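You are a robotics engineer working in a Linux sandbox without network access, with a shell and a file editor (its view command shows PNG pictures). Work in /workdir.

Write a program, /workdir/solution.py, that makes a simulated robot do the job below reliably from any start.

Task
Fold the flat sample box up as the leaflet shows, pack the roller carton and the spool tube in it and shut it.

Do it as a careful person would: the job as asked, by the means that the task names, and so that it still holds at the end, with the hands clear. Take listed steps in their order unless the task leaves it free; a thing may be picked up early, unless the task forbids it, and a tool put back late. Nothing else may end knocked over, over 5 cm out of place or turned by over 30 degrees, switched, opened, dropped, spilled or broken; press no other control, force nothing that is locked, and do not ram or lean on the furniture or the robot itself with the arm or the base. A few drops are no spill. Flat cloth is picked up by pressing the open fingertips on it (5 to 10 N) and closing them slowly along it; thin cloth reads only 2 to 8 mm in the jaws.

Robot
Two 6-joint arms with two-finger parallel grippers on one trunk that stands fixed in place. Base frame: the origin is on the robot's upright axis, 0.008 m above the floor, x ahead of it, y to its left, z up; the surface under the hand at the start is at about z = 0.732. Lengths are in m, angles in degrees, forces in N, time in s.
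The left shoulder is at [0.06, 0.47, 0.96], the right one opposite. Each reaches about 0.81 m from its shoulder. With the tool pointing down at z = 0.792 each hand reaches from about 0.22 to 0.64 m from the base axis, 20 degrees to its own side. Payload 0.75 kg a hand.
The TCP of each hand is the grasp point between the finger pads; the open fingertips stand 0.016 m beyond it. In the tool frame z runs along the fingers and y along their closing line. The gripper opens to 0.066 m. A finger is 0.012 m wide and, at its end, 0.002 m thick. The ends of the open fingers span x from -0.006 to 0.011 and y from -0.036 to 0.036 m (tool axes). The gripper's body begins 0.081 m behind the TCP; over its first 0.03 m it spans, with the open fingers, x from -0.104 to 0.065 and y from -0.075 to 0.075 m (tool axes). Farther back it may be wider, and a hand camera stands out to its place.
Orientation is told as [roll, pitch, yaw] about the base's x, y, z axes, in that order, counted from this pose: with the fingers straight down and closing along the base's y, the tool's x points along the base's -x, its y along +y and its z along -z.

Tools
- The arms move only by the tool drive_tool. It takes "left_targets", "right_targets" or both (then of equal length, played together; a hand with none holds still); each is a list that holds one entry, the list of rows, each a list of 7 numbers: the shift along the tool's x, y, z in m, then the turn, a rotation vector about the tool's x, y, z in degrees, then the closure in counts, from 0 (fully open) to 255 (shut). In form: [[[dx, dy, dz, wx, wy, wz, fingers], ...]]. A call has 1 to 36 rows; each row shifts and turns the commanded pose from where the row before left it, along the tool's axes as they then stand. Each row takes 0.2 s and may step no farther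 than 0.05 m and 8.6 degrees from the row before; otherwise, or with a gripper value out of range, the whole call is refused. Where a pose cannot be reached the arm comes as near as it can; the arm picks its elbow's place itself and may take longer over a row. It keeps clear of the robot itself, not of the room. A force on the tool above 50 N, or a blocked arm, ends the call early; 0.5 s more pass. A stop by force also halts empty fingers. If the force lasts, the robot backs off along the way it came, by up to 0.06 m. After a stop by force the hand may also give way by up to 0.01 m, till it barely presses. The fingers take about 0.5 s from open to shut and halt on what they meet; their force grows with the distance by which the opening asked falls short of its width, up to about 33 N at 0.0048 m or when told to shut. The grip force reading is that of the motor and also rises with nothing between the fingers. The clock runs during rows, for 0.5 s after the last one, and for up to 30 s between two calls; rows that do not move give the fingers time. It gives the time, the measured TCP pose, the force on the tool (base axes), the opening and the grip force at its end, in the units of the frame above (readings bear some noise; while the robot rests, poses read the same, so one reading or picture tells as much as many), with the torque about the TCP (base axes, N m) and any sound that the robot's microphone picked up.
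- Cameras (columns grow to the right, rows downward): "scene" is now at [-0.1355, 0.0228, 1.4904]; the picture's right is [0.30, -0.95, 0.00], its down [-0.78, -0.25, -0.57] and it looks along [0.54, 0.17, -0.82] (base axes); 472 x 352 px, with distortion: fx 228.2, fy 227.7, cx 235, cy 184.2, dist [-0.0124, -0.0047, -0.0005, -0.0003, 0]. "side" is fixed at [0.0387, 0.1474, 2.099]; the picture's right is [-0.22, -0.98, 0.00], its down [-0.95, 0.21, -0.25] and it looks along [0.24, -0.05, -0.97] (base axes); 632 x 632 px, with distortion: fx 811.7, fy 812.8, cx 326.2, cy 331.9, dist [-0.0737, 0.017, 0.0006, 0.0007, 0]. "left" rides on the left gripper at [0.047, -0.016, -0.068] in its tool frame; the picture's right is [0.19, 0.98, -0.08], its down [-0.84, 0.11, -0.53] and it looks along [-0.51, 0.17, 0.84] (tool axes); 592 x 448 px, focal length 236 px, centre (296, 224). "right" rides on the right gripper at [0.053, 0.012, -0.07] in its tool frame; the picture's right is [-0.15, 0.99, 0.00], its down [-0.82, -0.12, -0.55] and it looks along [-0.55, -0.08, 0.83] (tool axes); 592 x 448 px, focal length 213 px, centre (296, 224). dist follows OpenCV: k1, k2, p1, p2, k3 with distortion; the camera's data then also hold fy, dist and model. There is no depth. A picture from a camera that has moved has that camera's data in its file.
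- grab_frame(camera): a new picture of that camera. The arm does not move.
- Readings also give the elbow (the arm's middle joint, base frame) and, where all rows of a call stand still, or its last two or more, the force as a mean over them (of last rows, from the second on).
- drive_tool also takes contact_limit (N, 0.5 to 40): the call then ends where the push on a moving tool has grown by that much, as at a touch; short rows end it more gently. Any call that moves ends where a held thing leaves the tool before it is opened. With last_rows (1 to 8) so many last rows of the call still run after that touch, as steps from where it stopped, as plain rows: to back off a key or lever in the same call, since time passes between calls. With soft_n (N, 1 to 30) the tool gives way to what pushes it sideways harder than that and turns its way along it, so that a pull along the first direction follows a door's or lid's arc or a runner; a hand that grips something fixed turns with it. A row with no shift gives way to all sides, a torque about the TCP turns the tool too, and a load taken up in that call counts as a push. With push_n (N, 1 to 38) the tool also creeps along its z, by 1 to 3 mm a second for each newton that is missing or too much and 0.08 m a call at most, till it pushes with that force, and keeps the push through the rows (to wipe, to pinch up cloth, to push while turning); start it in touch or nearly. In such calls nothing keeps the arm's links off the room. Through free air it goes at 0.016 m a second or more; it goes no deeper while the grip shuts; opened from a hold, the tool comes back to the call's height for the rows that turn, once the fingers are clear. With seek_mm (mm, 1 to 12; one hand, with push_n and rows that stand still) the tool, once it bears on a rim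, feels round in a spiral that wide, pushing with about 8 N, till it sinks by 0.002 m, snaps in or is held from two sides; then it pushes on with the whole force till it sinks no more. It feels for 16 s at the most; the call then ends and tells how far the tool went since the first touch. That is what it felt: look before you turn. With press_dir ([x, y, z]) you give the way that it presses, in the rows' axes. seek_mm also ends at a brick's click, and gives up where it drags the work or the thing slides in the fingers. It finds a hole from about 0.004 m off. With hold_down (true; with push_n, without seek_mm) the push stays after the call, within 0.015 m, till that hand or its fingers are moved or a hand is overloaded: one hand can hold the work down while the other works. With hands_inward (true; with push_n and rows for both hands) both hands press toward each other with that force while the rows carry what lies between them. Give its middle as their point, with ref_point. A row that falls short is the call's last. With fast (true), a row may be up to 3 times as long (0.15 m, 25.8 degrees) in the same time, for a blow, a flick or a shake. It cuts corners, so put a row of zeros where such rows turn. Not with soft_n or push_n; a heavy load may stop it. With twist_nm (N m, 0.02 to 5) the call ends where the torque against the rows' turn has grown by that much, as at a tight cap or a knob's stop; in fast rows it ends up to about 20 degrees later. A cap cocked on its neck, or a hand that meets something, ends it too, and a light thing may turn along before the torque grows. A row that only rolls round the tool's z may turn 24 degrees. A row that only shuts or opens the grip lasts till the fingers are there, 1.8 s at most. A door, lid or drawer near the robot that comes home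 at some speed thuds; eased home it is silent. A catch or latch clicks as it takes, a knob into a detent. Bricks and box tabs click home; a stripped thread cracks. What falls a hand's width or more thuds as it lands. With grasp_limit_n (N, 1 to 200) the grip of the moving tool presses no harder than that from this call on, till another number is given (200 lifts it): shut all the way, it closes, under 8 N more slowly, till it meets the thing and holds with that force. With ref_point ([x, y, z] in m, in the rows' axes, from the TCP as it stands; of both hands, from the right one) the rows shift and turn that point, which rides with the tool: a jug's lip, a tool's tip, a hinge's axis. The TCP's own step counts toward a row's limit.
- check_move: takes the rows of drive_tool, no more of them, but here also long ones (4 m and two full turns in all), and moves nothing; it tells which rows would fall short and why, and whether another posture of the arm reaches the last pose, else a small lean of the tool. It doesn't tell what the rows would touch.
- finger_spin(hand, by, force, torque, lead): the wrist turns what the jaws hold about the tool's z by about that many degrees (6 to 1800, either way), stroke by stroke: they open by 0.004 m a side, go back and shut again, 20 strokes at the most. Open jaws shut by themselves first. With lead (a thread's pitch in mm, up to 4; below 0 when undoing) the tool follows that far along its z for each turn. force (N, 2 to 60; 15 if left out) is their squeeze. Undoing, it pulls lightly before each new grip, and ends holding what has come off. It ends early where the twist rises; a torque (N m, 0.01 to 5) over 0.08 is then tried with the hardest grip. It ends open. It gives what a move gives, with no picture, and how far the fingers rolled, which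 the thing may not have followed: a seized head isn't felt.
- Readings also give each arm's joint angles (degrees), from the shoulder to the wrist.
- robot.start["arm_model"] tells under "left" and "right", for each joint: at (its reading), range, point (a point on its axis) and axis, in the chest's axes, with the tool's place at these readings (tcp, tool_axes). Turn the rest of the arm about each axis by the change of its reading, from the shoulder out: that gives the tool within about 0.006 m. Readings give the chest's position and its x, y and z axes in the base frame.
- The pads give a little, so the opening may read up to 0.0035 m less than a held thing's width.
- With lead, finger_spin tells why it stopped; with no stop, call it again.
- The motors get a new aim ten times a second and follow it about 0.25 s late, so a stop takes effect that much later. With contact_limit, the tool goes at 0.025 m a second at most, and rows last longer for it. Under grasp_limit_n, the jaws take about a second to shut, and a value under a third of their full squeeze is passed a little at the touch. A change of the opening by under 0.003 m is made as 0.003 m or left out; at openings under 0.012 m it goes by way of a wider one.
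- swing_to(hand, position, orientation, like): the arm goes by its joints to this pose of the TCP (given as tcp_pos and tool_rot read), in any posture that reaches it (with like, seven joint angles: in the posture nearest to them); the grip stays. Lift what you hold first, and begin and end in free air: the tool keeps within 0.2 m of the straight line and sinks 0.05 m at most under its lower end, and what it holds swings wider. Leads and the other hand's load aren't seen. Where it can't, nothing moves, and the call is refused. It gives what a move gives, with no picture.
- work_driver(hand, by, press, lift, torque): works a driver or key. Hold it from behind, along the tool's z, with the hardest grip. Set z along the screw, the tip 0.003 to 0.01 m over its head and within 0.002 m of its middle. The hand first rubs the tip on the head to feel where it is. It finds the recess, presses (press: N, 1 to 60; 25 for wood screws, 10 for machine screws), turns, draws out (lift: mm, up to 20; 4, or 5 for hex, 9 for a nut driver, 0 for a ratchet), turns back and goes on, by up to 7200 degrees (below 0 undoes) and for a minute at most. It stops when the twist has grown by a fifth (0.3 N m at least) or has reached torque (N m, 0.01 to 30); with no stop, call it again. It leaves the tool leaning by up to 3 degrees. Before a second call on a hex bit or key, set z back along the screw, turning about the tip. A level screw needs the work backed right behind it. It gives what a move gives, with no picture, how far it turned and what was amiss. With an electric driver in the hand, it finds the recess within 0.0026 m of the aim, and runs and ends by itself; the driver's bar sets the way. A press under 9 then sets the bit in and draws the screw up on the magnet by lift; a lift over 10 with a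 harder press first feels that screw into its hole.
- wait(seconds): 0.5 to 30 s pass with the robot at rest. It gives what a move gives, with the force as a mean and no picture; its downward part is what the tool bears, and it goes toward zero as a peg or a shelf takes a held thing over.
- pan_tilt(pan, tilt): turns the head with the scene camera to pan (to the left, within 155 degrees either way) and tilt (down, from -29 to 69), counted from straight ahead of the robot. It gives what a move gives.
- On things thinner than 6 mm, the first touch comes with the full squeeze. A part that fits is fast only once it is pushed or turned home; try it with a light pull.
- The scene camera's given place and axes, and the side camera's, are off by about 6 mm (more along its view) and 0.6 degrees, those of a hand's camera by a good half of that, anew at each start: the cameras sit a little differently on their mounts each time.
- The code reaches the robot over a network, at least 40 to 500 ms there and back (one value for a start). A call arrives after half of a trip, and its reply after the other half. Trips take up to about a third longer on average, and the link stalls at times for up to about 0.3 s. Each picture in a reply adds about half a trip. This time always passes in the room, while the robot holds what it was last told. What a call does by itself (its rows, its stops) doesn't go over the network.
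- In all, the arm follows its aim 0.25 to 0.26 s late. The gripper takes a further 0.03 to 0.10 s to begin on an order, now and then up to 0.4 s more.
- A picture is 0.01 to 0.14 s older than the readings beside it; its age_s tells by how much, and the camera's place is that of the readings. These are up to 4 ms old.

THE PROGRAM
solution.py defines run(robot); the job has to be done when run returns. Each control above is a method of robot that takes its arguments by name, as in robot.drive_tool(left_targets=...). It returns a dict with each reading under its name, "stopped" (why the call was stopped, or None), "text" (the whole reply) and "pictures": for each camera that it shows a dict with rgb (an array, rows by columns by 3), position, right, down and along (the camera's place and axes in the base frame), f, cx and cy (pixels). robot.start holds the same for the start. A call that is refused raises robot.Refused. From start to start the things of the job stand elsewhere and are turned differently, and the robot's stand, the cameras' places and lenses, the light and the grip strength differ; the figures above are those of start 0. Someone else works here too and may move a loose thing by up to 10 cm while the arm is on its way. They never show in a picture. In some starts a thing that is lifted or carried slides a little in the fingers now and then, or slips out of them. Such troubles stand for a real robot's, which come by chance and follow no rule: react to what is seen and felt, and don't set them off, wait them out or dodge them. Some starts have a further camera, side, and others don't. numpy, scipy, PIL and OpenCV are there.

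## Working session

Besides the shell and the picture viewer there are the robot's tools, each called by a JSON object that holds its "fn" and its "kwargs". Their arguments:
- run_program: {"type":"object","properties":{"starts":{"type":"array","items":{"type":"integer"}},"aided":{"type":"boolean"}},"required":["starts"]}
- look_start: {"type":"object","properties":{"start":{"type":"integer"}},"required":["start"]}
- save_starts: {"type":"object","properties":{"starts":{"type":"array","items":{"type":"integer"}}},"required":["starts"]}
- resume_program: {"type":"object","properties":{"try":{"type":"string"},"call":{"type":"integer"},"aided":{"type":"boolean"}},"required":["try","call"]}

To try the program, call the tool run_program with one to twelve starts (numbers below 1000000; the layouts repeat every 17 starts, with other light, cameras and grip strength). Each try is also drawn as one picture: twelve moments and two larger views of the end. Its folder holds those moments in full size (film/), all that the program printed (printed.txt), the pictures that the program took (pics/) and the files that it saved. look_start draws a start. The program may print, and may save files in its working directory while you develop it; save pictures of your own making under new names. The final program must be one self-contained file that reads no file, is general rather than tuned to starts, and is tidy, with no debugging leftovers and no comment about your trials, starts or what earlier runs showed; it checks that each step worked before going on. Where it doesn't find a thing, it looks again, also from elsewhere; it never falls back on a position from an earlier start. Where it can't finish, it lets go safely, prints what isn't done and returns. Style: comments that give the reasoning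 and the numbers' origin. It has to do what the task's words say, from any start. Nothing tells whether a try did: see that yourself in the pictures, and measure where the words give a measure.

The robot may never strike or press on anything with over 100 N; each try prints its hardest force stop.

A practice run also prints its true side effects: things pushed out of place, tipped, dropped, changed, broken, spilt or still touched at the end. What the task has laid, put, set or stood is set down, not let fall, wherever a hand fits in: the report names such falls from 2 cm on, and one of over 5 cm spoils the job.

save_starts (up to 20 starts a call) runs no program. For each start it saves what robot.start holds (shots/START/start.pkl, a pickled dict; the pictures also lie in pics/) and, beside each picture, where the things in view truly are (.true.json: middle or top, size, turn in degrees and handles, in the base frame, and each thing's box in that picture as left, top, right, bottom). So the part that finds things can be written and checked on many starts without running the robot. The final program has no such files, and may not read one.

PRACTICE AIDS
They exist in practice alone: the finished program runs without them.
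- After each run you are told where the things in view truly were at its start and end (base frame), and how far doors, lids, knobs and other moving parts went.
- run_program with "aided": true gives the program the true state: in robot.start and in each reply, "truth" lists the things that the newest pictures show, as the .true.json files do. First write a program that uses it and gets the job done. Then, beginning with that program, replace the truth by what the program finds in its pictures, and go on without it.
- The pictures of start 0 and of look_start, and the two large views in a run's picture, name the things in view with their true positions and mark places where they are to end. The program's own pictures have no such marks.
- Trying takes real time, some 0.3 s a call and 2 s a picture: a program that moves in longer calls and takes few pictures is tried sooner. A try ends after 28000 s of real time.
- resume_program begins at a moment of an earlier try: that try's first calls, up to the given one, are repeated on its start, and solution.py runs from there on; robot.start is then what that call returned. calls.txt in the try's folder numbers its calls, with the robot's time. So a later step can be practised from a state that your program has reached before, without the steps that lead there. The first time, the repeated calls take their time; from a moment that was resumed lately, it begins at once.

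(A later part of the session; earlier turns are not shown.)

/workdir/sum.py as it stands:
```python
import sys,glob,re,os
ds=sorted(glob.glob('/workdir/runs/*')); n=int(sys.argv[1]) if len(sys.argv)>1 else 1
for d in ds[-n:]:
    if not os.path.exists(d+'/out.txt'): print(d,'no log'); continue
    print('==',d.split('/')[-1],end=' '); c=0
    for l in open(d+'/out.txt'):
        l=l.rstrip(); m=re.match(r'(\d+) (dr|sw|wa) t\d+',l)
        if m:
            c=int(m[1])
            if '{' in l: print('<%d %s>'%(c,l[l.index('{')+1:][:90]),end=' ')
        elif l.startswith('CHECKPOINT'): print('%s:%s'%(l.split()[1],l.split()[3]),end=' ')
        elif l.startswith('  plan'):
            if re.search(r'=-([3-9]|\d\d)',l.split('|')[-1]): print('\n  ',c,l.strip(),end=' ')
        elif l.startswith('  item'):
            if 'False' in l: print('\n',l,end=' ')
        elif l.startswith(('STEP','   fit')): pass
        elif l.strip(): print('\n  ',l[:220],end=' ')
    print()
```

{"fn": "run_program", "kwargs": {"starts": [0,2,5,9,7,3], "aided": true}}

```text
start 0: the program ran to its end; ended at 491 s after 233 calls; force stops 0; side effects: sample box is still touched; picture: runs/035_start0/film.png
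truly, at the start (base frame, m): flat sample box middle [0.333, 0.059, 0.734], turned 159.0 degrees; roller carton middle [0.438, 0.299, 0.742], turned -99.0 degrees; flat sample box inside top [0.332, 0.057, 0.735], turned 159.0 degrees; spool tube middle [0.359, 0.321, 0.743], turned -82.0 degrees; flat sample box back wall middle [0.298, -0.033, 0.734], turned to -0.0 degrees (shut 90.0, open 0.0); flat sample box right back ear middle [0.195, 0.006, 0.734], turned to 0.0 degrees (shut 90.0, open 0.0); flat sample box right side middle [0.229, 0.098, 0.734], turned to 0.0 degrees (shut 90.0, open 0.0); flat sample box lid middle [0.265, -0.12, 0.734], turned to 0.0 degrees (shut 90.0, open 0.0); flat sample box left back ear middle [0.402, -0.072, 0.734], turned to 0.0 degrees (shut 90.0, open 0.0); flat sample box left side middle [0.436, 0.02, 0.734], turned to 0.0 degrees (shut 90.0, open 0.0); flat sample box front wall middle [0.367, 0.151, 0.734], turned to -0.0 degrees (shut 90.0, open 0.0); flat sample box right lid wing middle [0.17, -0.088, 0.734], turned to 0.0 degrees (shut 90.0, open 0.0); flat sample box right front ear middle [0.265, 0.191, 0.734], turned to -0.0 degrees (shut 90.0, open 0.0); flat sample box wall top middle [0.377, 0.176, 0.734], turned to -0.0 degrees (shut 90.0, open 0.0); flat sample box left lid wing middle [0.358, -0.159, 0.734], turned to 0.0 degrees (shut 90.0, open 0.0); flat sample box left front ear middle [0.471, 0.113, 0.734], turned to -0.0 degrees (shut 90.0, open 0.0)
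truly, at the end (base frame, m): flat sample box middle [0.407, -0.243, 0.976], turned 82.0 degrees; roller carton middle [0.438, 0.299, 0.742], turned -99.0 degrees; flat sample box inside top [0.405, -0.242, 0.977], turned 82.0 degrees; spool tube middle [0.359, 0.321, 0.743], turned -82.0 degrees; flat sample box right side middle [0.418, -0.156, 0.91], turned to 24.5 degrees (shut 90.0, open 0.0); flat sample box right back ear middle [0.321, -0.156, 0.895], turned to 0.1 degrees (shut 90.0, open 0.0); flat sample box back wall middle [0.31, -0.242, 0.961], turned to -0.3 degrees (shut 90.0, open 0.0); flat sample box right front ear middle [0.516, -0.157, 0.926], turned to 0.5 degrees (shut 90.0, open 0.0); flat sample box right lid wing middle [0.226, -0.168, 0.879], turned to 0.0 degrees (shut 90.0, open 0.0); flat sample box front wall middle [0.504, -0.244, 0.991], turned to 0.1 degrees (shut 90.0, open 0.0); flat sample box lid middle [0.218, -0.242, 0.946], turned to 0.3 degrees (shut 90.0, open 0.0); flat sample box left side middle [0.394, -0.295, 1.055], turned to 76.2 degrees (shut 90.0, open 0.0); flat sample box left back ear middle [0.298, -0.294, 1.039], turned to 0.0 degrees (shut 90.0, open 0.0); flat sample box wall top middle [0.531, -0.244, 0.995], turned to -0.0 degrees (shut 90.0, open 0.0); flat sample box inner wall middle [0.558, -0.244, 0.999], turned to 0.0 degrees (shut 90.0, open 0.0); flat sample box left front ear middle [0.493, -0.296, 1.07], turned to -0.0 degrees (shut 90.0, open 0.0)
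truly, parts that move: flat sample box back wall turns from 90 (shut) to 0 (open) degrees: -0 at the start, -1 to 2.6 on the way, -0.3 at the end; flat sample box right back ear turns from 90 (shut) to 0 (open) degrees: 0 at the start, 0 to 0.1 on the way, 0.1 at the end; flat sample box right side turns from 90 (shut) to 0 (open) degrees: 0 at the start, 0 to 52.7 on the way, 24.5 at the end; flat sample box lid turns from 90 (shut) to 0 (open) degrees: 0 at the start, -0.1 to 6.8 on the way, 0.3 at the end; flat sample box left back ear turns from 90 (shut) to 0 (open) degrees: 0 at the start, 0 to 0 on the way, 0 at the end; flat sample box left side turns from 90 (shut) to 0 (open) degrees: 0 at the start, 0 to 130.3 on the way, 76.2 at the end; flat sample box front wall turns from 90 (shut) to 0 (open) degrees: -0 at the start, -0 to 0.2 on the way, 0.1 at the end; flat sample box right lid wing turns from 90 (shut) to 0 (open) degrees: 0 at the start, 0 to 0 on the way, 0 at the end
EXC

start 2: the program ran to its end; ended at 962 s after 430 calls; force stops 0; side effects: none; picture: runs/035_start2/film.png
truly, at the start (base frame, m): flat sample box middle [0.258, -0.182, 0.736], turned 142.0 degrees; roller carton middle [0.405, 0.094, 0.744], turned -62.0 degrees; flat sample box inside top [0.257, -0.184, 0.737], turned 142.0 degrees; spool tube middle [0.468, -0.046, 0.745], turned -165.0 degrees; flat sample box inner wall middle [0.352, -0.062, 0.736], turned to 0.0 degrees (shut 90.0, open 0.0); leaflet middle [0.506, -0.478, 0.867], turned -134.0 degrees; flat sample box wall top middle [0.336, -0.084, 0.736], turned to -0.0 degrees (shut 90.0, open 0.0); flat sample box right front ear middle [0.233, -0.035, 0.736], turned to -0.0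 degrees (shut 90.0, open 0.0); flat sample box front wall middle [0.319, -0.105, 0.736], turned to -0.0 degrees (shut 90.0, open 0.0); flat sample box left front ear middle [0.407, -0.172, 0.736], turned to -0.0 degrees (shut 90.0, open 0.0); flat sample box left side middle [0.345, -0.251, 0.736], turned to 0.0 degrees (shut 90.0, open 0.0); flat sample box right side middle [0.171, -0.114, 0.736], turned to 0.0 degrees (shut 90.0, open 0.0); flat sample box left back ear middle [0.284, -0.327, 0.736], turned to 0.0 degrees (shut 90.0, open 0.0); flat sample box left lid wing middle [0.217, -0.397, 0.736], turned to 0.0 degrees (shut 90.0, open 0.0); flat sample box back wall middle [0.197, -0.26, 0.736], turned to -0.0 degrees (shut 90.0, open 0.0); flat sample box lid middle [0.14, -0.333, 0.736], turned to 0.0 degrees (shut 90.0, open 0.0)
truly, at the end (base frame, m): flat sample box middle [0.412, -0.02, 0.736], turned -177.0 degrees; roller carton middle [0.499, 0.229, 0.744], turned -59.0 degrees; flat sample box inside top [0.412, -0.022, 0.737], turned -177.0 degrees; spool tube middle [0.578, 0.107, 0.745], turned -90.0 degrees; flat sample box inner wall middle [0.407, 0.062, 0.79], turned to 70.4 degrees (shut 90.0, open 0.0); flat sample box right front ear middle [0.344, 0.053, 0.765], turned to 77.9 degrees (shut 90.0, open 0.0); flat sample box wall top middle [0.406, 0.083, 0.777], turned to 33.8 degrees (shut 90.0, open 0.0); flat sample box right side middle [0.32, -0.026, 0.759], turned to 77.4 degrees (shut 90.0, open 0.0); flat sample box front wall middle [0.407, 0.068, 0.755], turned to 52.2 degrees (shut 90.0, open 0.0); flat sample box left front ear middle [0.471, 0.06, 0.765], turned to 77.9 degrees (shut 90.0, open 0.0); flat sample box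 right back ear middle [0.35, -0.102, 0.765], turned to 75.0 degrees (shut 90.0, open 0.0); flat sample box left side middle [0.503, -0.015, 0.759], turned to 77.4 degrees (shut 90.0, open 0.0); flat sample box left back ear middle [0.482, -0.094, 0.765], turned to 75.3 degrees (shut 90.0, open 0.0); flat sample box back wall middle [0.417, -0.119, 0.736], turned to 0.0 degrees (shut 90.0, open 0.0); flat sample box right lid wing middle [0.322, -0.22, 0.736], turned to 0.3 degrees (shut 90.0, open 0.0); flat sample box lid flap middle [0.427, -0.3, 0.736], turned to 0.1 degrees (shut 90.0, open 0.0)
truly, parts that move: flat sample box inner wall turns from 90 (shut) to 0 (open) degrees: 0 at the start, 0 to 124.9 on the way, 70.4 at the end; flat sample box wall top turns from 90 (shut) to 0 (open) degrees: -0 at the start, -0.1 to 60.9 on the way, 33.8 at the end; flat sample box right front ear turns from 90 (shut) to 0 (open) degrees: -0 at the start, -0 to 129.4 on the way, 77.9 at the end; flat sample box front wall turns from 90 (shut) to 0 (open) degrees: -0 at the start, -1.2 to 94.6 on the way, 52.2 at the end; flat sample box left front ear turns from 90 (shut) to 0 (open) degrees: -0 at the start, -0 to 129.6 on the way, 77.9 at the end; flat sample box left side turns from 90 (shut) to 0 (open) degrees: 0 at the start, 0 to 129.4 on the way, 77.4 at the end; flat sample box right side turns from 90 (shut) to 0 (open) degrees: 0 at the start, 0 to 129 on the way, 77.4 at the end; flat sample box left back ear turns from 90 (shut) to 0 (open) degrees: 0 at the start, 0 to 129.5 on the way, 75.3 at the end
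EXC

start 5: the program ran to its end; ended at 836 s after 374 calls; force stops 0; side effects: none; picture: runs/035_start5/film.png
truly, at the start (base frame, m): flat sample box middle [0.332, -0.153, 0.734], turned 119.0 degrees; roller carton middle [0.582, 0.022, 0.743], turned 58.0 degrees; flat sample box inside top [0.331, -0.154, 0.736], turned 119.0 degrees; spool tube middle [0.365, 0.123, 0.744], turned -128.0 degrees; leaflet middle [0.507, -0.358, 0.866], turned -133.0 degrees; flat sample box left side middle [0.385, -0.25, 0.734], turned to 0.0 degrees (shut 90.0, open 0.0); flat sample box left back ear middle [0.3, -0.297, 0.734], turned to 0.0 degrees (shut 90.0, open 0.0); flat sample box left front ear middle [0.473, -0.202, 0.734], turned to -0.0 degrees (shut 90.0, open 0.0); flat sample box back wall middle [0.246, -0.2, 0.734], turned to -0.0 degrees (shut 90.0, open 0.0); flat sample box left lid wing middle [0.21, -0.334, 0.734], turned to 0.0 degrees (shut 90.0, open 0.0); flat sample box front wall middle [0.418, -0.105, 0.734], turned to -0.0 degrees (shut 90.0, open 0.0); flat sample box wall top middle [0.442, -0.092, 0.734], turned to -0.0 degrees (shut 90.0, open 0.0); flat sample box right front ear middle [0.366, -0.008, 0.734], turned to -0.0 degrees (shut 90.0, open 0.0); flat sample box right side middle [0.279, -0.056, 0.734], turned to 0.0 degrees (shut 90.0, open 0.0); flat sample box inner wall middle [0.466, -0.079, 0.734], turned to 0.0 degrees (shut 90.0, open 0.0); flat sample box lid middle [0.164, -0.245, 0.734], turned to 0.0 degrees (shut 90.0, open 0.0)
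truly, at the end (base frame, m): flat sample box middle [0.356, -0.003, 0.734], turned -180.0 degrees; roller carton middle [0.582, 0.022, 0.743], turned 58.0 degrees; flat sample box inside top [0.356, -0.004, 0.736], turned -180.0 degrees; spool tube middle [0.497, 0.266, 0.744], turned -30.0 degrees; flat sample box left front ear middle [0.421, 0.075, 0.765], turned to 75.7 degrees (shut 90.0, open 0.0); flat sample box right front ear middle [0.29, 0.075, 0.765], turned to 75.9 degrees (shut 90.0, open 0.0); flat sample box inner wall middle [0.356, 0.141, 0.764], turned to 32.9 degrees (shut 90.0, open 0.0); flat sample box left side middle [0.448, -0.003, 0.758], turned to 76.0 degrees (shut 90.0, open 0.0); flat sample box front wall middle [0.356, 0.095, 0.74], turned to 12.7 degrees (shut 90.0, open 0.0); flat sample box wall top middle [0.356, 0.122, 0.746], turned to 1.3 degrees (shut 90.0, open 0.0); flat sample box left back ear middle [0.423, -0.08, 0.764], turned to 75.7 degrees (shut 90.0, open 0.0); flat sample box right side middle [0.263, -0.003, 0.758], turned to 75.1 degrees (shut 90.0, open 0.0); flat sample box right back ear middle [0.288, -0.08, 0.764], turned to 75.8 degrees (shut 90.0, open 0.0); flat sample box back wall middle [0.356, -0.101, 0.734], turned to 0.0 degrees (shut 90.0, open 0.0); flat sample box right lid wing middle [0.256, -0.197, 0.734], turned to 0.2 degrees (shut 90.0, open 0.0); flat sample box lid flap middle [0.356, -0.282, 0.734], turned to 0.1 degrees (shut 90.0, open 0.0)
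truly, parts that move: flat sample box left side turns from 90 (shut) to 0 (open) degrees: 0 at the start, -1.2 to 129.1 on the way, 76 at the end; flat sample box left back ear turns from 90 (shut) to 0 (open) degrees: 0 at the start, -0.3 to 129.7 on the way, 75.7 at the end; flat sample box left front ear turns from 90 (shut) to 0 (open) degrees: -0 at the start, -1.4 to 129.8 on the way, 75.7 at the end; flat sample box back wall turns from 90 (shut) to 0 (open) degrees: -0 at the start, -0.5 to 0.9 on the way, 0 at the end; flat sample box left lid wing turns from 90 (shut) to 0 (open) degrees: 0 at the start, 0 to 0.2 on the way, 0.2 at the end; flat sample box front wall turns from 90 (shut) to 0 (open) degrees: -0 at the start, -0.6 to 12.7 on the way, 12.7 at the end; flat sample box wall top turns from 90 (shut) to 0 (open) degrees: -0 at the start, -0.1 to 11.2 on the way, 1.3 at the end; flat sample box right front ear turns from 90 (shut) to 0 (open) degrees: -0 at the start, -0 to 130 on the way, 75.9 at the end
EXC

start 9: the program ran to its end; ended at 980 s after 410 calls; force stops 0; side effects: sample box is still touched; picture: runs/035_start9/film.png
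truly, at the start (base frame, m): flat sample box middle [0.461, -0.133, 0.743], turned 167.0 degrees; roller carton middle [0.554, 0.09, 0.752], turned -32.0 degrees; flat sample box inside top [0.46, -0.134, 0.745], turned 167.0 degrees; spool tube middle [0.265, -0.004, 0.753], turned 107.0 degrees; flat sample box lid middle [0.419, -0.319, 0.743], turned to 0.0 degrees (shut 90.0, open 0.0); flat sample box back wall middle [0.439, -0.229, 0.743], turned to -0.0 degrees (shut 90.0, open 0.0); flat sample box right lid wing middle [0.32, -0.3, 0.743], turned to 0.0 degrees (shut 90.0, open 0.0); flat sample box right back ear middle [0.332, -0.204, 0.743], turned to 0.0 degrees (shut 90.0, open 0.0); flat sample box left lid wing middle [0.516, -0.344, 0.743], turned to 0.0 degrees (shut 90.0, open 0.0); flat sample box lid flap middle [0.399, -0.406, 0.743], turned to 0.0 degrees (shut 90.0, open 0.0); flat sample box left back ear middle [0.547, -0.252, 0.743], turned to 0.0 degrees (shut 90.0, open 0.0); flat sample box right front ear middle [0.375, -0.011, 0.743], turned to -0.0 degrees (shut 90.0, open 0.0); flat sample box right side middle [0.353, -0.108, 0.743], turned to 0.0 degrees (shut 90.0, open 0.0); flat sample box left side middle [0.569, -0.157, 0.743], turned to 0.0 degrees (shut 90.0, open 0.0); flat sample box inner wall middle [0.494, 0.016, 0.743], turned to 0.0 degrees (shut 90.0, open 0.0); flat sample box wall top middle [0.488, -0.01, 0.743], turned to -0.0 degrees (shut 90.0, open 0.0)
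truly, at the end (base frame, m): flat sample box middle [0.396, -0.001, 0.743], turned -174.0 degrees; roller carton middle [0.535, 0.221, 0.752], turned -60.0 degrees; flat sample box inside top [0.396, -0.002, 0.745], turned -174.0 degrees; spool tube middle [0.312, 0.299, 0.753], turned 0.0 degrees; flat sample box lid flap middle [0.425, -0.278, 0.748], turned to 13.4 degrees (shut 90.0, open 0.0); flat sample box inner wall middle [0.389, 0.066, 0.768], turned to 94.3 degrees (shut 90.0, open 0.0); flat sample box front wall middle [0.388, 0.073, 0.767], turned to 89.4 degrees (shut 90.0, open 0.0); flat sample box wall top middle [0.389, 0.07, 0.792], turned to 84.8 degrees (shut 90.0, open 0.0); flat sample box left side middle [0.483, 0.009, 0.767], turned to 88.9 degrees (shut 90.0, open 0.0); flat sample box right side middle [0.31, -0.01, 0.767], turned to 88.9 degrees (shut 90.0, open 0.0); flat sample box left front ear middle [0.446, 0.076, 0.768], turned to 89.6 degrees (shut 90.0, open 0.0); flat sample box right front ear middle [0.331, 0.064, 0.768], turned to 89.6 degrees (shut 90.0, open 0.0); flat sample box lid middle [0.416, -0.191, 0.743], turned to -0.0 degrees (shut 90.0, open 0.0); flat sample box left back ear middle [0.465, -0.071, 0.768], turned to 76.0 degrees (shut 90.0, open 0.0); flat sample box right back ear middle [0.344, -0.084, 0.768], turned to 75.4 degrees (shut 90.0, open 0.0); flat sample box back wall middle [0.406, -0.098, 0.743], turned to 0.0 degrees (shut 90.0, open 0.0)
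truly, parts that move: flat sample box lid turns from 90 (shut) to 0 (open) degrees: 0 at the start, -1 to 0.5 on the way, -0 at the end; flat sample box back wall turns from 90 (shut) to 0 (open) degrees: -0 at the start, -1.9 to 0.4 on the way, 0 at the end; flat sample box right lid wing turns from 90 (shut) to 0 (open) degrees: 0 at the start, 0 to 0.4 on the way, 0.4 at the end; flat sample box right back ear turns from 90 (shut) to 0 (open) degrees: 0 at the start, 0 to 129.9 on the way, 75.4 at the end; flat sample box left lid wing turns from 90 (shut) to 0 (open) degrees: 0 at the start, 0 to 0.3 on the way, 0.3 at the end; flat sample box lid flap turns from 90 (shut) to 0 (open) degrees: 0 at the start, 0 to 48.9 on the way, 13.4 at the end; flat sample box left back ear turns from 90 (shut) to 0 (open) degrees: 0 at the start, 0 to 130.8 on the way, 76 at the end; flat sample box right front ear turns from 90 (shut) to 0 (open) degrees: -0 at the start, -0.2 to 130.2 on the way, 89.6 at the end
EXC

start 7: the program ran to its end; ended at 1056 s after 430 calls; force stops 0; side effects: none; picture: runs/035_start7/film.png
truly, at the start (base frame, m): flat sample box middle [0.479, -0.097, 0.737], turned 176.0 degrees; roller carton middle [0.63, 0.241, 0.746], turned -93.0 degrees; flat sample box inside top [0.478, -0.099, 0.739], turned 176.0 degrees; spool tube middle [0.461, 0.215, 0.747], turned -34.0 degrees; flat sample box right back ear middle [0.362, -0.187, 0.737], turned to 0.0 degrees (shut 90.0, open 0.0); flat sample box right side middle [0.368, -0.09, 0.737], turned to 0.0 degrees (shut 90.0, open 0.0); flat sample box right lid wing middle [0.365, -0.284, 0.737], turned to 0.0 degrees (shut 90.0, open 0.0); flat sample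 box right front ear middle [0.375, 0.01, 0.737], turned to -0.0 degrees (shut 90.0, open 0.0); flat sample box back wall middle [0.472, -0.195, 0.737], turned to -0.0 degrees (shut 90.0, open 0.0); flat sample box lid middle [0.465, -0.288, 0.737], turned to 0.0 degrees (shut 90.0, open 0.0); flat sample box front wall middle [0.485, 0.001, 0.737], turned to -0.0 degrees (shut 90.0, open 0.0); flat sample box wall top middle [0.487, 0.028, 0.737], turned to -0.0 degrees (shut 90.0, open 0.0); flat sample box inner wall middle [0.489, 0.055, 0.737], turned to 0.0 degrees (shut 90.0, open 0.0); flat sample box left back ear middle [0.582, -0.202, 0.737], turned to 0.0 degrees (shut 90.0, open 0.0); flat sample box left side middle [0.589, -0.105, 0.737], turned to 0.0 degrees (shut 90.0, open 0.0); flat sample box lid flap middle [0.459, -0.376, 0.737], turned to 0.0 degrees (shut 90.0, open 0.0)
truly, at the end (base frame, m): flat sample box middle [0.384, -0.006, 0.737], turned -179.0 degrees; roller carton middle [0.382, 0.01, 0.749], turned 0.0 degrees; flat sample box inside top [0.384, -0.007, 0.739], turned -179.0 degrees; spool tube middle [0.503, 0.251, 0.747], turned -60.0 degrees; flat sample box right side middle [0.297, -0.007, 0.761], turned to 88.7 degrees (shut 90.0, open 0.0); flat sample box wall top middle [0.383, 0.065, 0.786], turned to 80.7 degrees (shut 90.0, open 0.0); flat sample box right back ear middle [0.324, -0.08, 0.762], turned to 84.0 degrees (shut 90.0, open 0.0); flat sample box right front ear middle [0.325, 0.064, 0.762], turned to 89.9 degrees (shut 90.0, open 0.0); flat sample box inner wall middle [0.383, 0.061, 0.763], turned to 98.3 degrees (shut 90.0, open 0.0); flat sample box front wall middle [0.383, 0.069, 0.761], turned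 to 89.5 degrees (shut 90.0, open 0.0); flat sample box back wall middle [0.385, -0.099, 0.752], turned to 37.3 degrees (shut 90.0, open 0.0); flat sample box right lid wing middle [0.294, -0.144, 0.836], turned to 57.9 degrees (shut 90.0, open 0.0); flat sample box left back ear middle [0.445, -0.078, 0.762], turned to 84.0 degrees (shut 90.0, open 0.0); flat sample box left front ear middle [0.441, 0.066, 0.762], turned to 89.8 degrees (shut 90.0, open 0.0); flat sample box lid middle [0.386, -0.155, 0.825], turned to 20.6 degrees (shut 90.0, open 0.0); flat sample box left side middle [0.471, -0.005, 0.761], turned to 88.7 degrees (shut 90.0, open 0.0)
truly, parts that move: flat sample box right back ear turns from 90 (shut) to 0 (open) degrees: 0 at the start, 0 to 130 on the way, 84 at the end; flat sample box right side turns from 90 (shut) to 0 (open) degrees: 0 at the start, 0 to 124.4 on the way, 88.7 at the end; flat sample box right lid wing turns from 90 (shut) to 0 (open) degrees: 0 at the start, 0 to 100.6 on the way, 57.9 at the end; flat sample box right front ear turns from 90 (shut) to 0 (open) degrees: -0 at the start, -0 to 129.3 on the way, 89.9 at the end; flat sample box back wall turns from 90 (shut) to 0 (open) degrees: -0 at the start, -1.8 to 90 on the way, 37.3 at the end; flat sample box lid turns from 90 (shut) to 0 (open) degrees: 0 at the start, -0.4 to 23.3 on the way, 20.6 at the end; flat sample box front wall turns from 90 (shut) to 0 (open) degrees: -0 at the start, -1.4 to 94.9 on the way, 89.5 at the end; flat sample box wall top turns from 90 (shut) to 0 (open) degrees: -0 at the start, -0.1 to 89 on the way, 80.7 at the end
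EXC

start 3: the program ran to its end; ended at 333 s after 174 calls; force stops 0; side effects: sample box is still touched; picture: runs/035_start3/film.png
truly, at the start (base frame, m): flat sample box middle [0.3, -0.12, 0.751], turned -163.0 degrees; roller carton middle [0.47, 0.259, 0.76], turned -135.0 degrees; flat sample box inside top [0.301, -0.121, 0.753], turned -163.0 degrees; spool tube middle [0.257, 0.238, 0.761], turned 149.0 degrees; flat sample box left side middle [0.406, -0.088, 0.751], turned to 0.0 degrees (shut 90.0, open 0.0); flat sample box front wall middle [0.272, -0.025, 0.751], turned to -0.0 degrees (shut 90.0, open 0.0); flat sample box left front ear middle [0.378, 0.008, 0.751], turned to -0.0 degrees (shut 90.0, open 0.0); flat sample box wall top middle [0.264, 0.001, 0.751], turned to -0.0 degrees (shut 90.0, open 0.0); flat sample box back wall middle [0.328, -0.214, 0.751], turned to -0.0 degrees (shut 90.0, open 0.0); flat sample box left back ear middle [0.434, -0.182, 0.751], turned to 0.0 degrees (shut 90.0, open 0.0); flat sample box inner wall middle [0.257, 0.027, 0.751], turned to 0.0 degrees (shut 90.0, open 0.0); flat sample box right side middle [0.194, -0.151, 0.751], turned to 0.0 degrees (shut 90.0, open 0.0); flat sample box right front ear middle [0.166, -0.055, 0.751], turned to -0.0 degrees (shut 90.0, open 0.0); flat sample box right back ear middle [0.222, -0.245, 0.751], turned to 0.0 degrees (shut 90.0, open 0.0); flat sample box lid middle [0.354, -0.303, 0.751], turned to 0.0 degrees (shut 90.0, open 0.0); flat sample box left lid wing middle [0.451, -0.277, 0.751], turned to 0.0 degrees (shut 90.0, open 0.0)
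truly, at the end (base frame, m): flat sample box middle [0.415, 0.174, 0.983], turned -84.0 degrees; roller carton middle [0.499, 0.256, 0.76], turned 121.0 degrees; flat sample box inside top [0.417, 0.173, 0.985], turned -84.0 degrees; spool tube middle [0.32, 0.298, 0.761], turned 179.0 degrees; flat sample box right side middle [0.423, 0.086, 0.921], turned to 26.9 degrees (shut 90.0, open 0.0); flat sample box right front ear middle [0.323, 0.086, 0.909], turned to 0.3 degrees (shut 90.0, open 0.0); flat sample box front wall middle [0.318, 0.174, 0.972], turned to 0.0 degrees (shut 90.0, open 0.0); flat sample box wall top middle [0.29, 0.174, 0.969], turned to 0.0 degrees (shut 90.0, open 0.0); flat sample box inner wall middle [0.264, 0.174, 0.966], turned to 0.0 degrees (shut 90.0, open 0.0); flat sample box right back ear middle [0.52, 0.086, 0.932], turned to 0.3 degrees (shut 90.0, open 0.0); flat sample box back wall middle [0.513, 0.175, 0.994], turned to -2.8 degrees (shut 90.0, open 0.0); flat sample box left side middle [0.406, 0.228, 1.062], turned to 74.8 degrees (shut 90.0, open 0.0); flat sample box left front ear middle [0.307, 0.229, 1.05], turned to -0.3 degrees (shut 90.0, open 0.0); flat sample box left back ear middle [0.503, 0.229, 1.073], turned to -0.0 degrees (shut 90.0, open 0.0); flat sample box right lid wing middle [0.616, 0.097, 0.942], turned to -1.5 degrees (shut 90.0, open 0.0); flat sample box lid middle [0.605, 0.172, 1.008], turned to 7.4 degrees (shut 90.0, open 0.0)
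truly, parts that move: flat sample box left side turns from 90 (shut) to 0 (open) degrees: 0 at the start, 0 to 130.8 on the way, 74.8 at the end; flat sample box front wall turns from 90 (shut) to 0 (open) degrees: -0 at the start, -0 to 0.1 on the way, 0 at the end; flat sample box left front ear turns from 90 (shut) to 0 (open) degrees: -0 at the start, -0.3 to -0 on the way, -0.3 at the end; flat sample box wall top turns from 90 (shut) to 0 (open) degrees: -0 at the start, -0 to -0 on the way, 0 at the end; flat sample box back wall turns from 90 (shut) to 0 (open) degrees: -0 at the start, -7.5 to 0.2 on the way, -2.8 at the end; flat sample box left back ear turns from 90 (shut) to 0 (open) degrees: 0 at the start, -0.1 to 0 on the way, -0 at the end; flat sample box inner wall turns from 90 (shut) to 0 (open) degrees: 0 at the start, 0 to 0 on the way, 0 at the end; flat sample box right side turns from 90 (shut) to 0 (open) degrees: 0 at the start, 0 to 56.9 on the way, 26.9 at the end
EXC
```

```bash
cd /workdir && python3 sum.py 6
```

```text
== 035_start0 1:18 2:19 
   MISHAP 117 a side does not stay up @ first_side>raise_side 3:172 
   MISHAP 209 the box cannot be made out @ second_side>raise_side>lever>inspect 
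   MISHAP 221 the box cannot be made out @ inspect 
   MISHAP 233 the box cannot be made out @ inspect 
   EXC ^^^^^^^^^ 
   SystemError: mishap 
== 035_start2 1:18 2:43 3:137 4:201 5:228 6:256 7:285 
   MISHAP 310 the front stays at 50 degrees @ lock_front>roll_front>require 
   MISHAP 350 the front stays at 50 degrees @ lock_front>roll_front>require 
   MISHAP 390 the front stays at 51 degrees @ lock_front>roll_front>require 
   MISHAP 430 the front stays at 51 degrees @ lock_front>roll_front>require 
   EXC ^^^^^^^^^ 
   SystemError: mishap 
== 035_start3 1:18 2:43 3:101 
   MISHAP 138 the box cannot be made out @ second_side>raise_side>lever>inspect 
   MISHAP 150 the box cannot be made out @ inspect 
   MISHAP 162 the box cannot be made out @ inspect 
   MISHAP 174 the box cannot be made out @ inspect 
   EXC ^^^^^^^^^ 
   SystemError: mishap 
== 035_start5 1:18 2:31 
   MISHAP 133 a side does not stay up @ first_side>raise_side 3:166 4:228 5:256 6:284 
   MISHAP 320 the front stays at 10 degrees @ raise_front>require 
   MISHAP 349 the box cannot be made out @ raise_front>inspect 
   MISHAP 374 the front stays at 27 degrees @ raise_front>require 
   EXC ^^^^^^^^^ 
   SystemError: mishap 
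== 035_start7 1:18 2:31 3:92 
   121 plan take a side left 0.3 side- 1 20 -10 | deck=-4 2s 
   MISHAP 123 there is no room to take a side @ second_side>raise_side>lever>arrange>bring>take_side>choose 4:182 5:210 6:238 7:269 <286 'heard': 'click, click'}> 8:299 <304 'stopped': 'stopped in row 24 (right hand): the held thing left the tool; the commanded po> 
   MISHAP 321 the fingers have missed the card @ raise_back>pinch 9:360 
   MISHAP 394 the flap stays at 26 degrees @ fold_wings>bend>require 10:405 
   MISHAP 430 the roller carton is not where it was @ pack>carry 
   EXC ^^^^^^^^^ 
   SystemError: mishap 
== 035_start9 1:18 2:43 <73 'stopped': 'stopped in row 22 (right hand): the held thing left the tool; the commanded po> 3:103 
   MISHAP 190 a side does not stay up @ second_side>raise_side 4:250 5:278 6:306 7:335 
   MISHAP 363 the front stays at 65 degrees @ lock_front>roll_front>require <372 'heard': 'click, click'}> 8:374 
   MISHAP 393 the fingers have missed the card @ raise_back>pinch 
   MISHAP 410 the fingers have missed the card @ raise_back>pinch 
   EXC ^^^^^^^^^ 
   SystemError: mishap 
```

```bash
cd /workdir && for s in 0 2 3 5 7 9; do echo "== $s: $(awk '/plan lever/{printf " | %s %s/%s/%s/%s:", substr($5,1,5), substr($6,1,1), $7, $(NF-(/=/?0:0)>0?0:0)==""?"":"", ""; n=0; on=1} /^[0-9]+ dr/&&on{n++; if(match($0,/w[0-9.]+/) && /(side.|inner|flap)=/){w=substr($0,RSTART,RLENGTH); s=$0; sub(/.*w[0-9.]+ (box [^t]*t[0-9]+)?/,"",s); gsub(/[a-z+-]+=/,"",s); printf " %s(%s)%s", $1, w, s}} /plan (take|bend|raise|hold)/{on=0}' runs/035_start$s/out.txt | tr -s ' ' | sed 's/(w6[56].[0-9])/>/g; s#//:#:#g')"; done
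```

```text
== 0:  | side+ l/46: | side+ l/46: | side+ l/46: | side+ l/46: | side+ l/46: | side+ l/46: | side+ l/46: | side+ l/46: 112(w44.5) 49 113> 22 | side+ l/40: 154(w38.5) 66 155> 33 | side- r/46: 198(w48.6) 53 199> 24 
== 2:  | side+ r/46: | side+ r/46: | side+ r/46: | side+ r/46: | side+ r/46: 110(w0.0) 15 | side+ r/46: 119(w42.7) 64 120> 31 | side- l/40: 174(w44.4) 42 175> 20 | side- l/40: 183(w40.7) 63 184> 32 | inner l/40: 261(w51.0) 40 11 262> 16 1 
== 3:  | side+ r/46: 74(w44.3) 47 75> 22 | side+ r/46: 83(w39.3) 71 84> 36 | side- l/46: 127(w51.3) 57 128> 27 
== 5:  | side+ r/46: | side+ r/46: | side+ r/46: | side+ r/46: | side+ r/46: 98(w0.0) 4 | side+ r/46: 107(w44.9) 52 108> 24 | side- r/46: 116(w38.0) 74 117> 38 | side+ r/46: | side+ r/46: | side+ r/46: 201(w44.9) 11 47 202> 16 21 80 203> 10 83 | side+ r/46: 209> 80 210(w39.3) 18 71 211> 36 83 212> 11 80 | inner l/40: 289(w52.1) 40 11 290> 16 2 | inner l/40: 298(w46.0) 68 299> 33 
== 7:  | side+ r/40: 61(w44.5) 41 62> 20 | side- r/40: 72(w40.7) 62 73> 32 | side+ r/46: 146(w0.0) 4 | side+ r/46: 155(w44.9) 52 156> 24 | side+ r/46: 164(w38.6) 73 165> 38 | inner l/40: 243(w47.5) 34 12 244> 12 2 | flap r/46: 304(w9.0) 27 {'stopped': 'stopped in row 24 (right hand): the held thing left the tool; the commanded pose is now the measured one'} | flap r/46: 335(w35.1) 65 336> 40 
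== 9:  | side+ r/46: 73(w10.5) 20 {'stopped': 'stopped in row 22 (right hand): the held thing left the tool; the commanded pose is now the measured one'} | side- r/46: 84(w40.5) 68 85> 35 | side+ r/46: | side+ r/46: | side+ r/46: | side+ r/46: | side+ r/46: | side+ r/46: | side+ r/46: | side+ r/46: 185(w0.0) 3 | side+ r/46: | side+ r/46: 223(w44.7) 51 224> 23 | side+ r/46: 232(w38.7) 3 73 233> 37 | inner l/40: 311(w47.5) 32 13 312> 12 2 | flap r/46: 379(w36.5) 49 380> 29 
```

```bash
cd /workdir && wc -l src/*.py dev/*.py && ls && ls runs | tail -20
```

```text
   249 src/a_geom.py
   362 src/b_vision.py
   161 src/c_motion.py
   169 src/d_plan.py
   308 src/e_look.py
   478 src/f_fold.py
   299 src/g_pack.py
    52 dev/base.py
   142 dev/dbg.py
   146 dev/dbg_old.py
    19 dev/e1.py
    33 dev/e10.py
    31 dev/e11.py
    12 dev/e12.py
    30 dev/e2.py
    33 dev/e3.py
    36 dev/e4.py
    28 dev/e5.py
    16 dev/e6.py
    12 dev/e7.py
     6 dev/e8.py
    13 dev/e9.py
     1 dev/full.py
  2636 total
__pycache__
cal.pkl
cal2.pkl
ck
ck_old
dev
dry.py
dryall.sh
ed.py
fing.pkl
fit0.py
fit1.py
fit2.py
lib.py
mk.sh
o.sh
pics
plan.py
runs
shots
show.py
solution.py
src
src_032
src_old
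start0
sum.py
t1.py
t10.py
t11.py
t12.py
t13.py
t14.py
t15.py
t16.py
t17.py
t18.py
t19.py
t2.py
t20.py
t21.py
t3.py
t4.py
t5.py
t6.py
t7.py
t8.py
t9.py
tools_show.py
util.py
v
024_start15
025_start15
026_start15
027_start15
028_start15
029_start15
030_start15
031_start15
032_start15
033_start0
033_start14
033_start2
033_start5
034_start0
035_start0
035_start2
035_start3
035_start5
035_start7
035_start9
```

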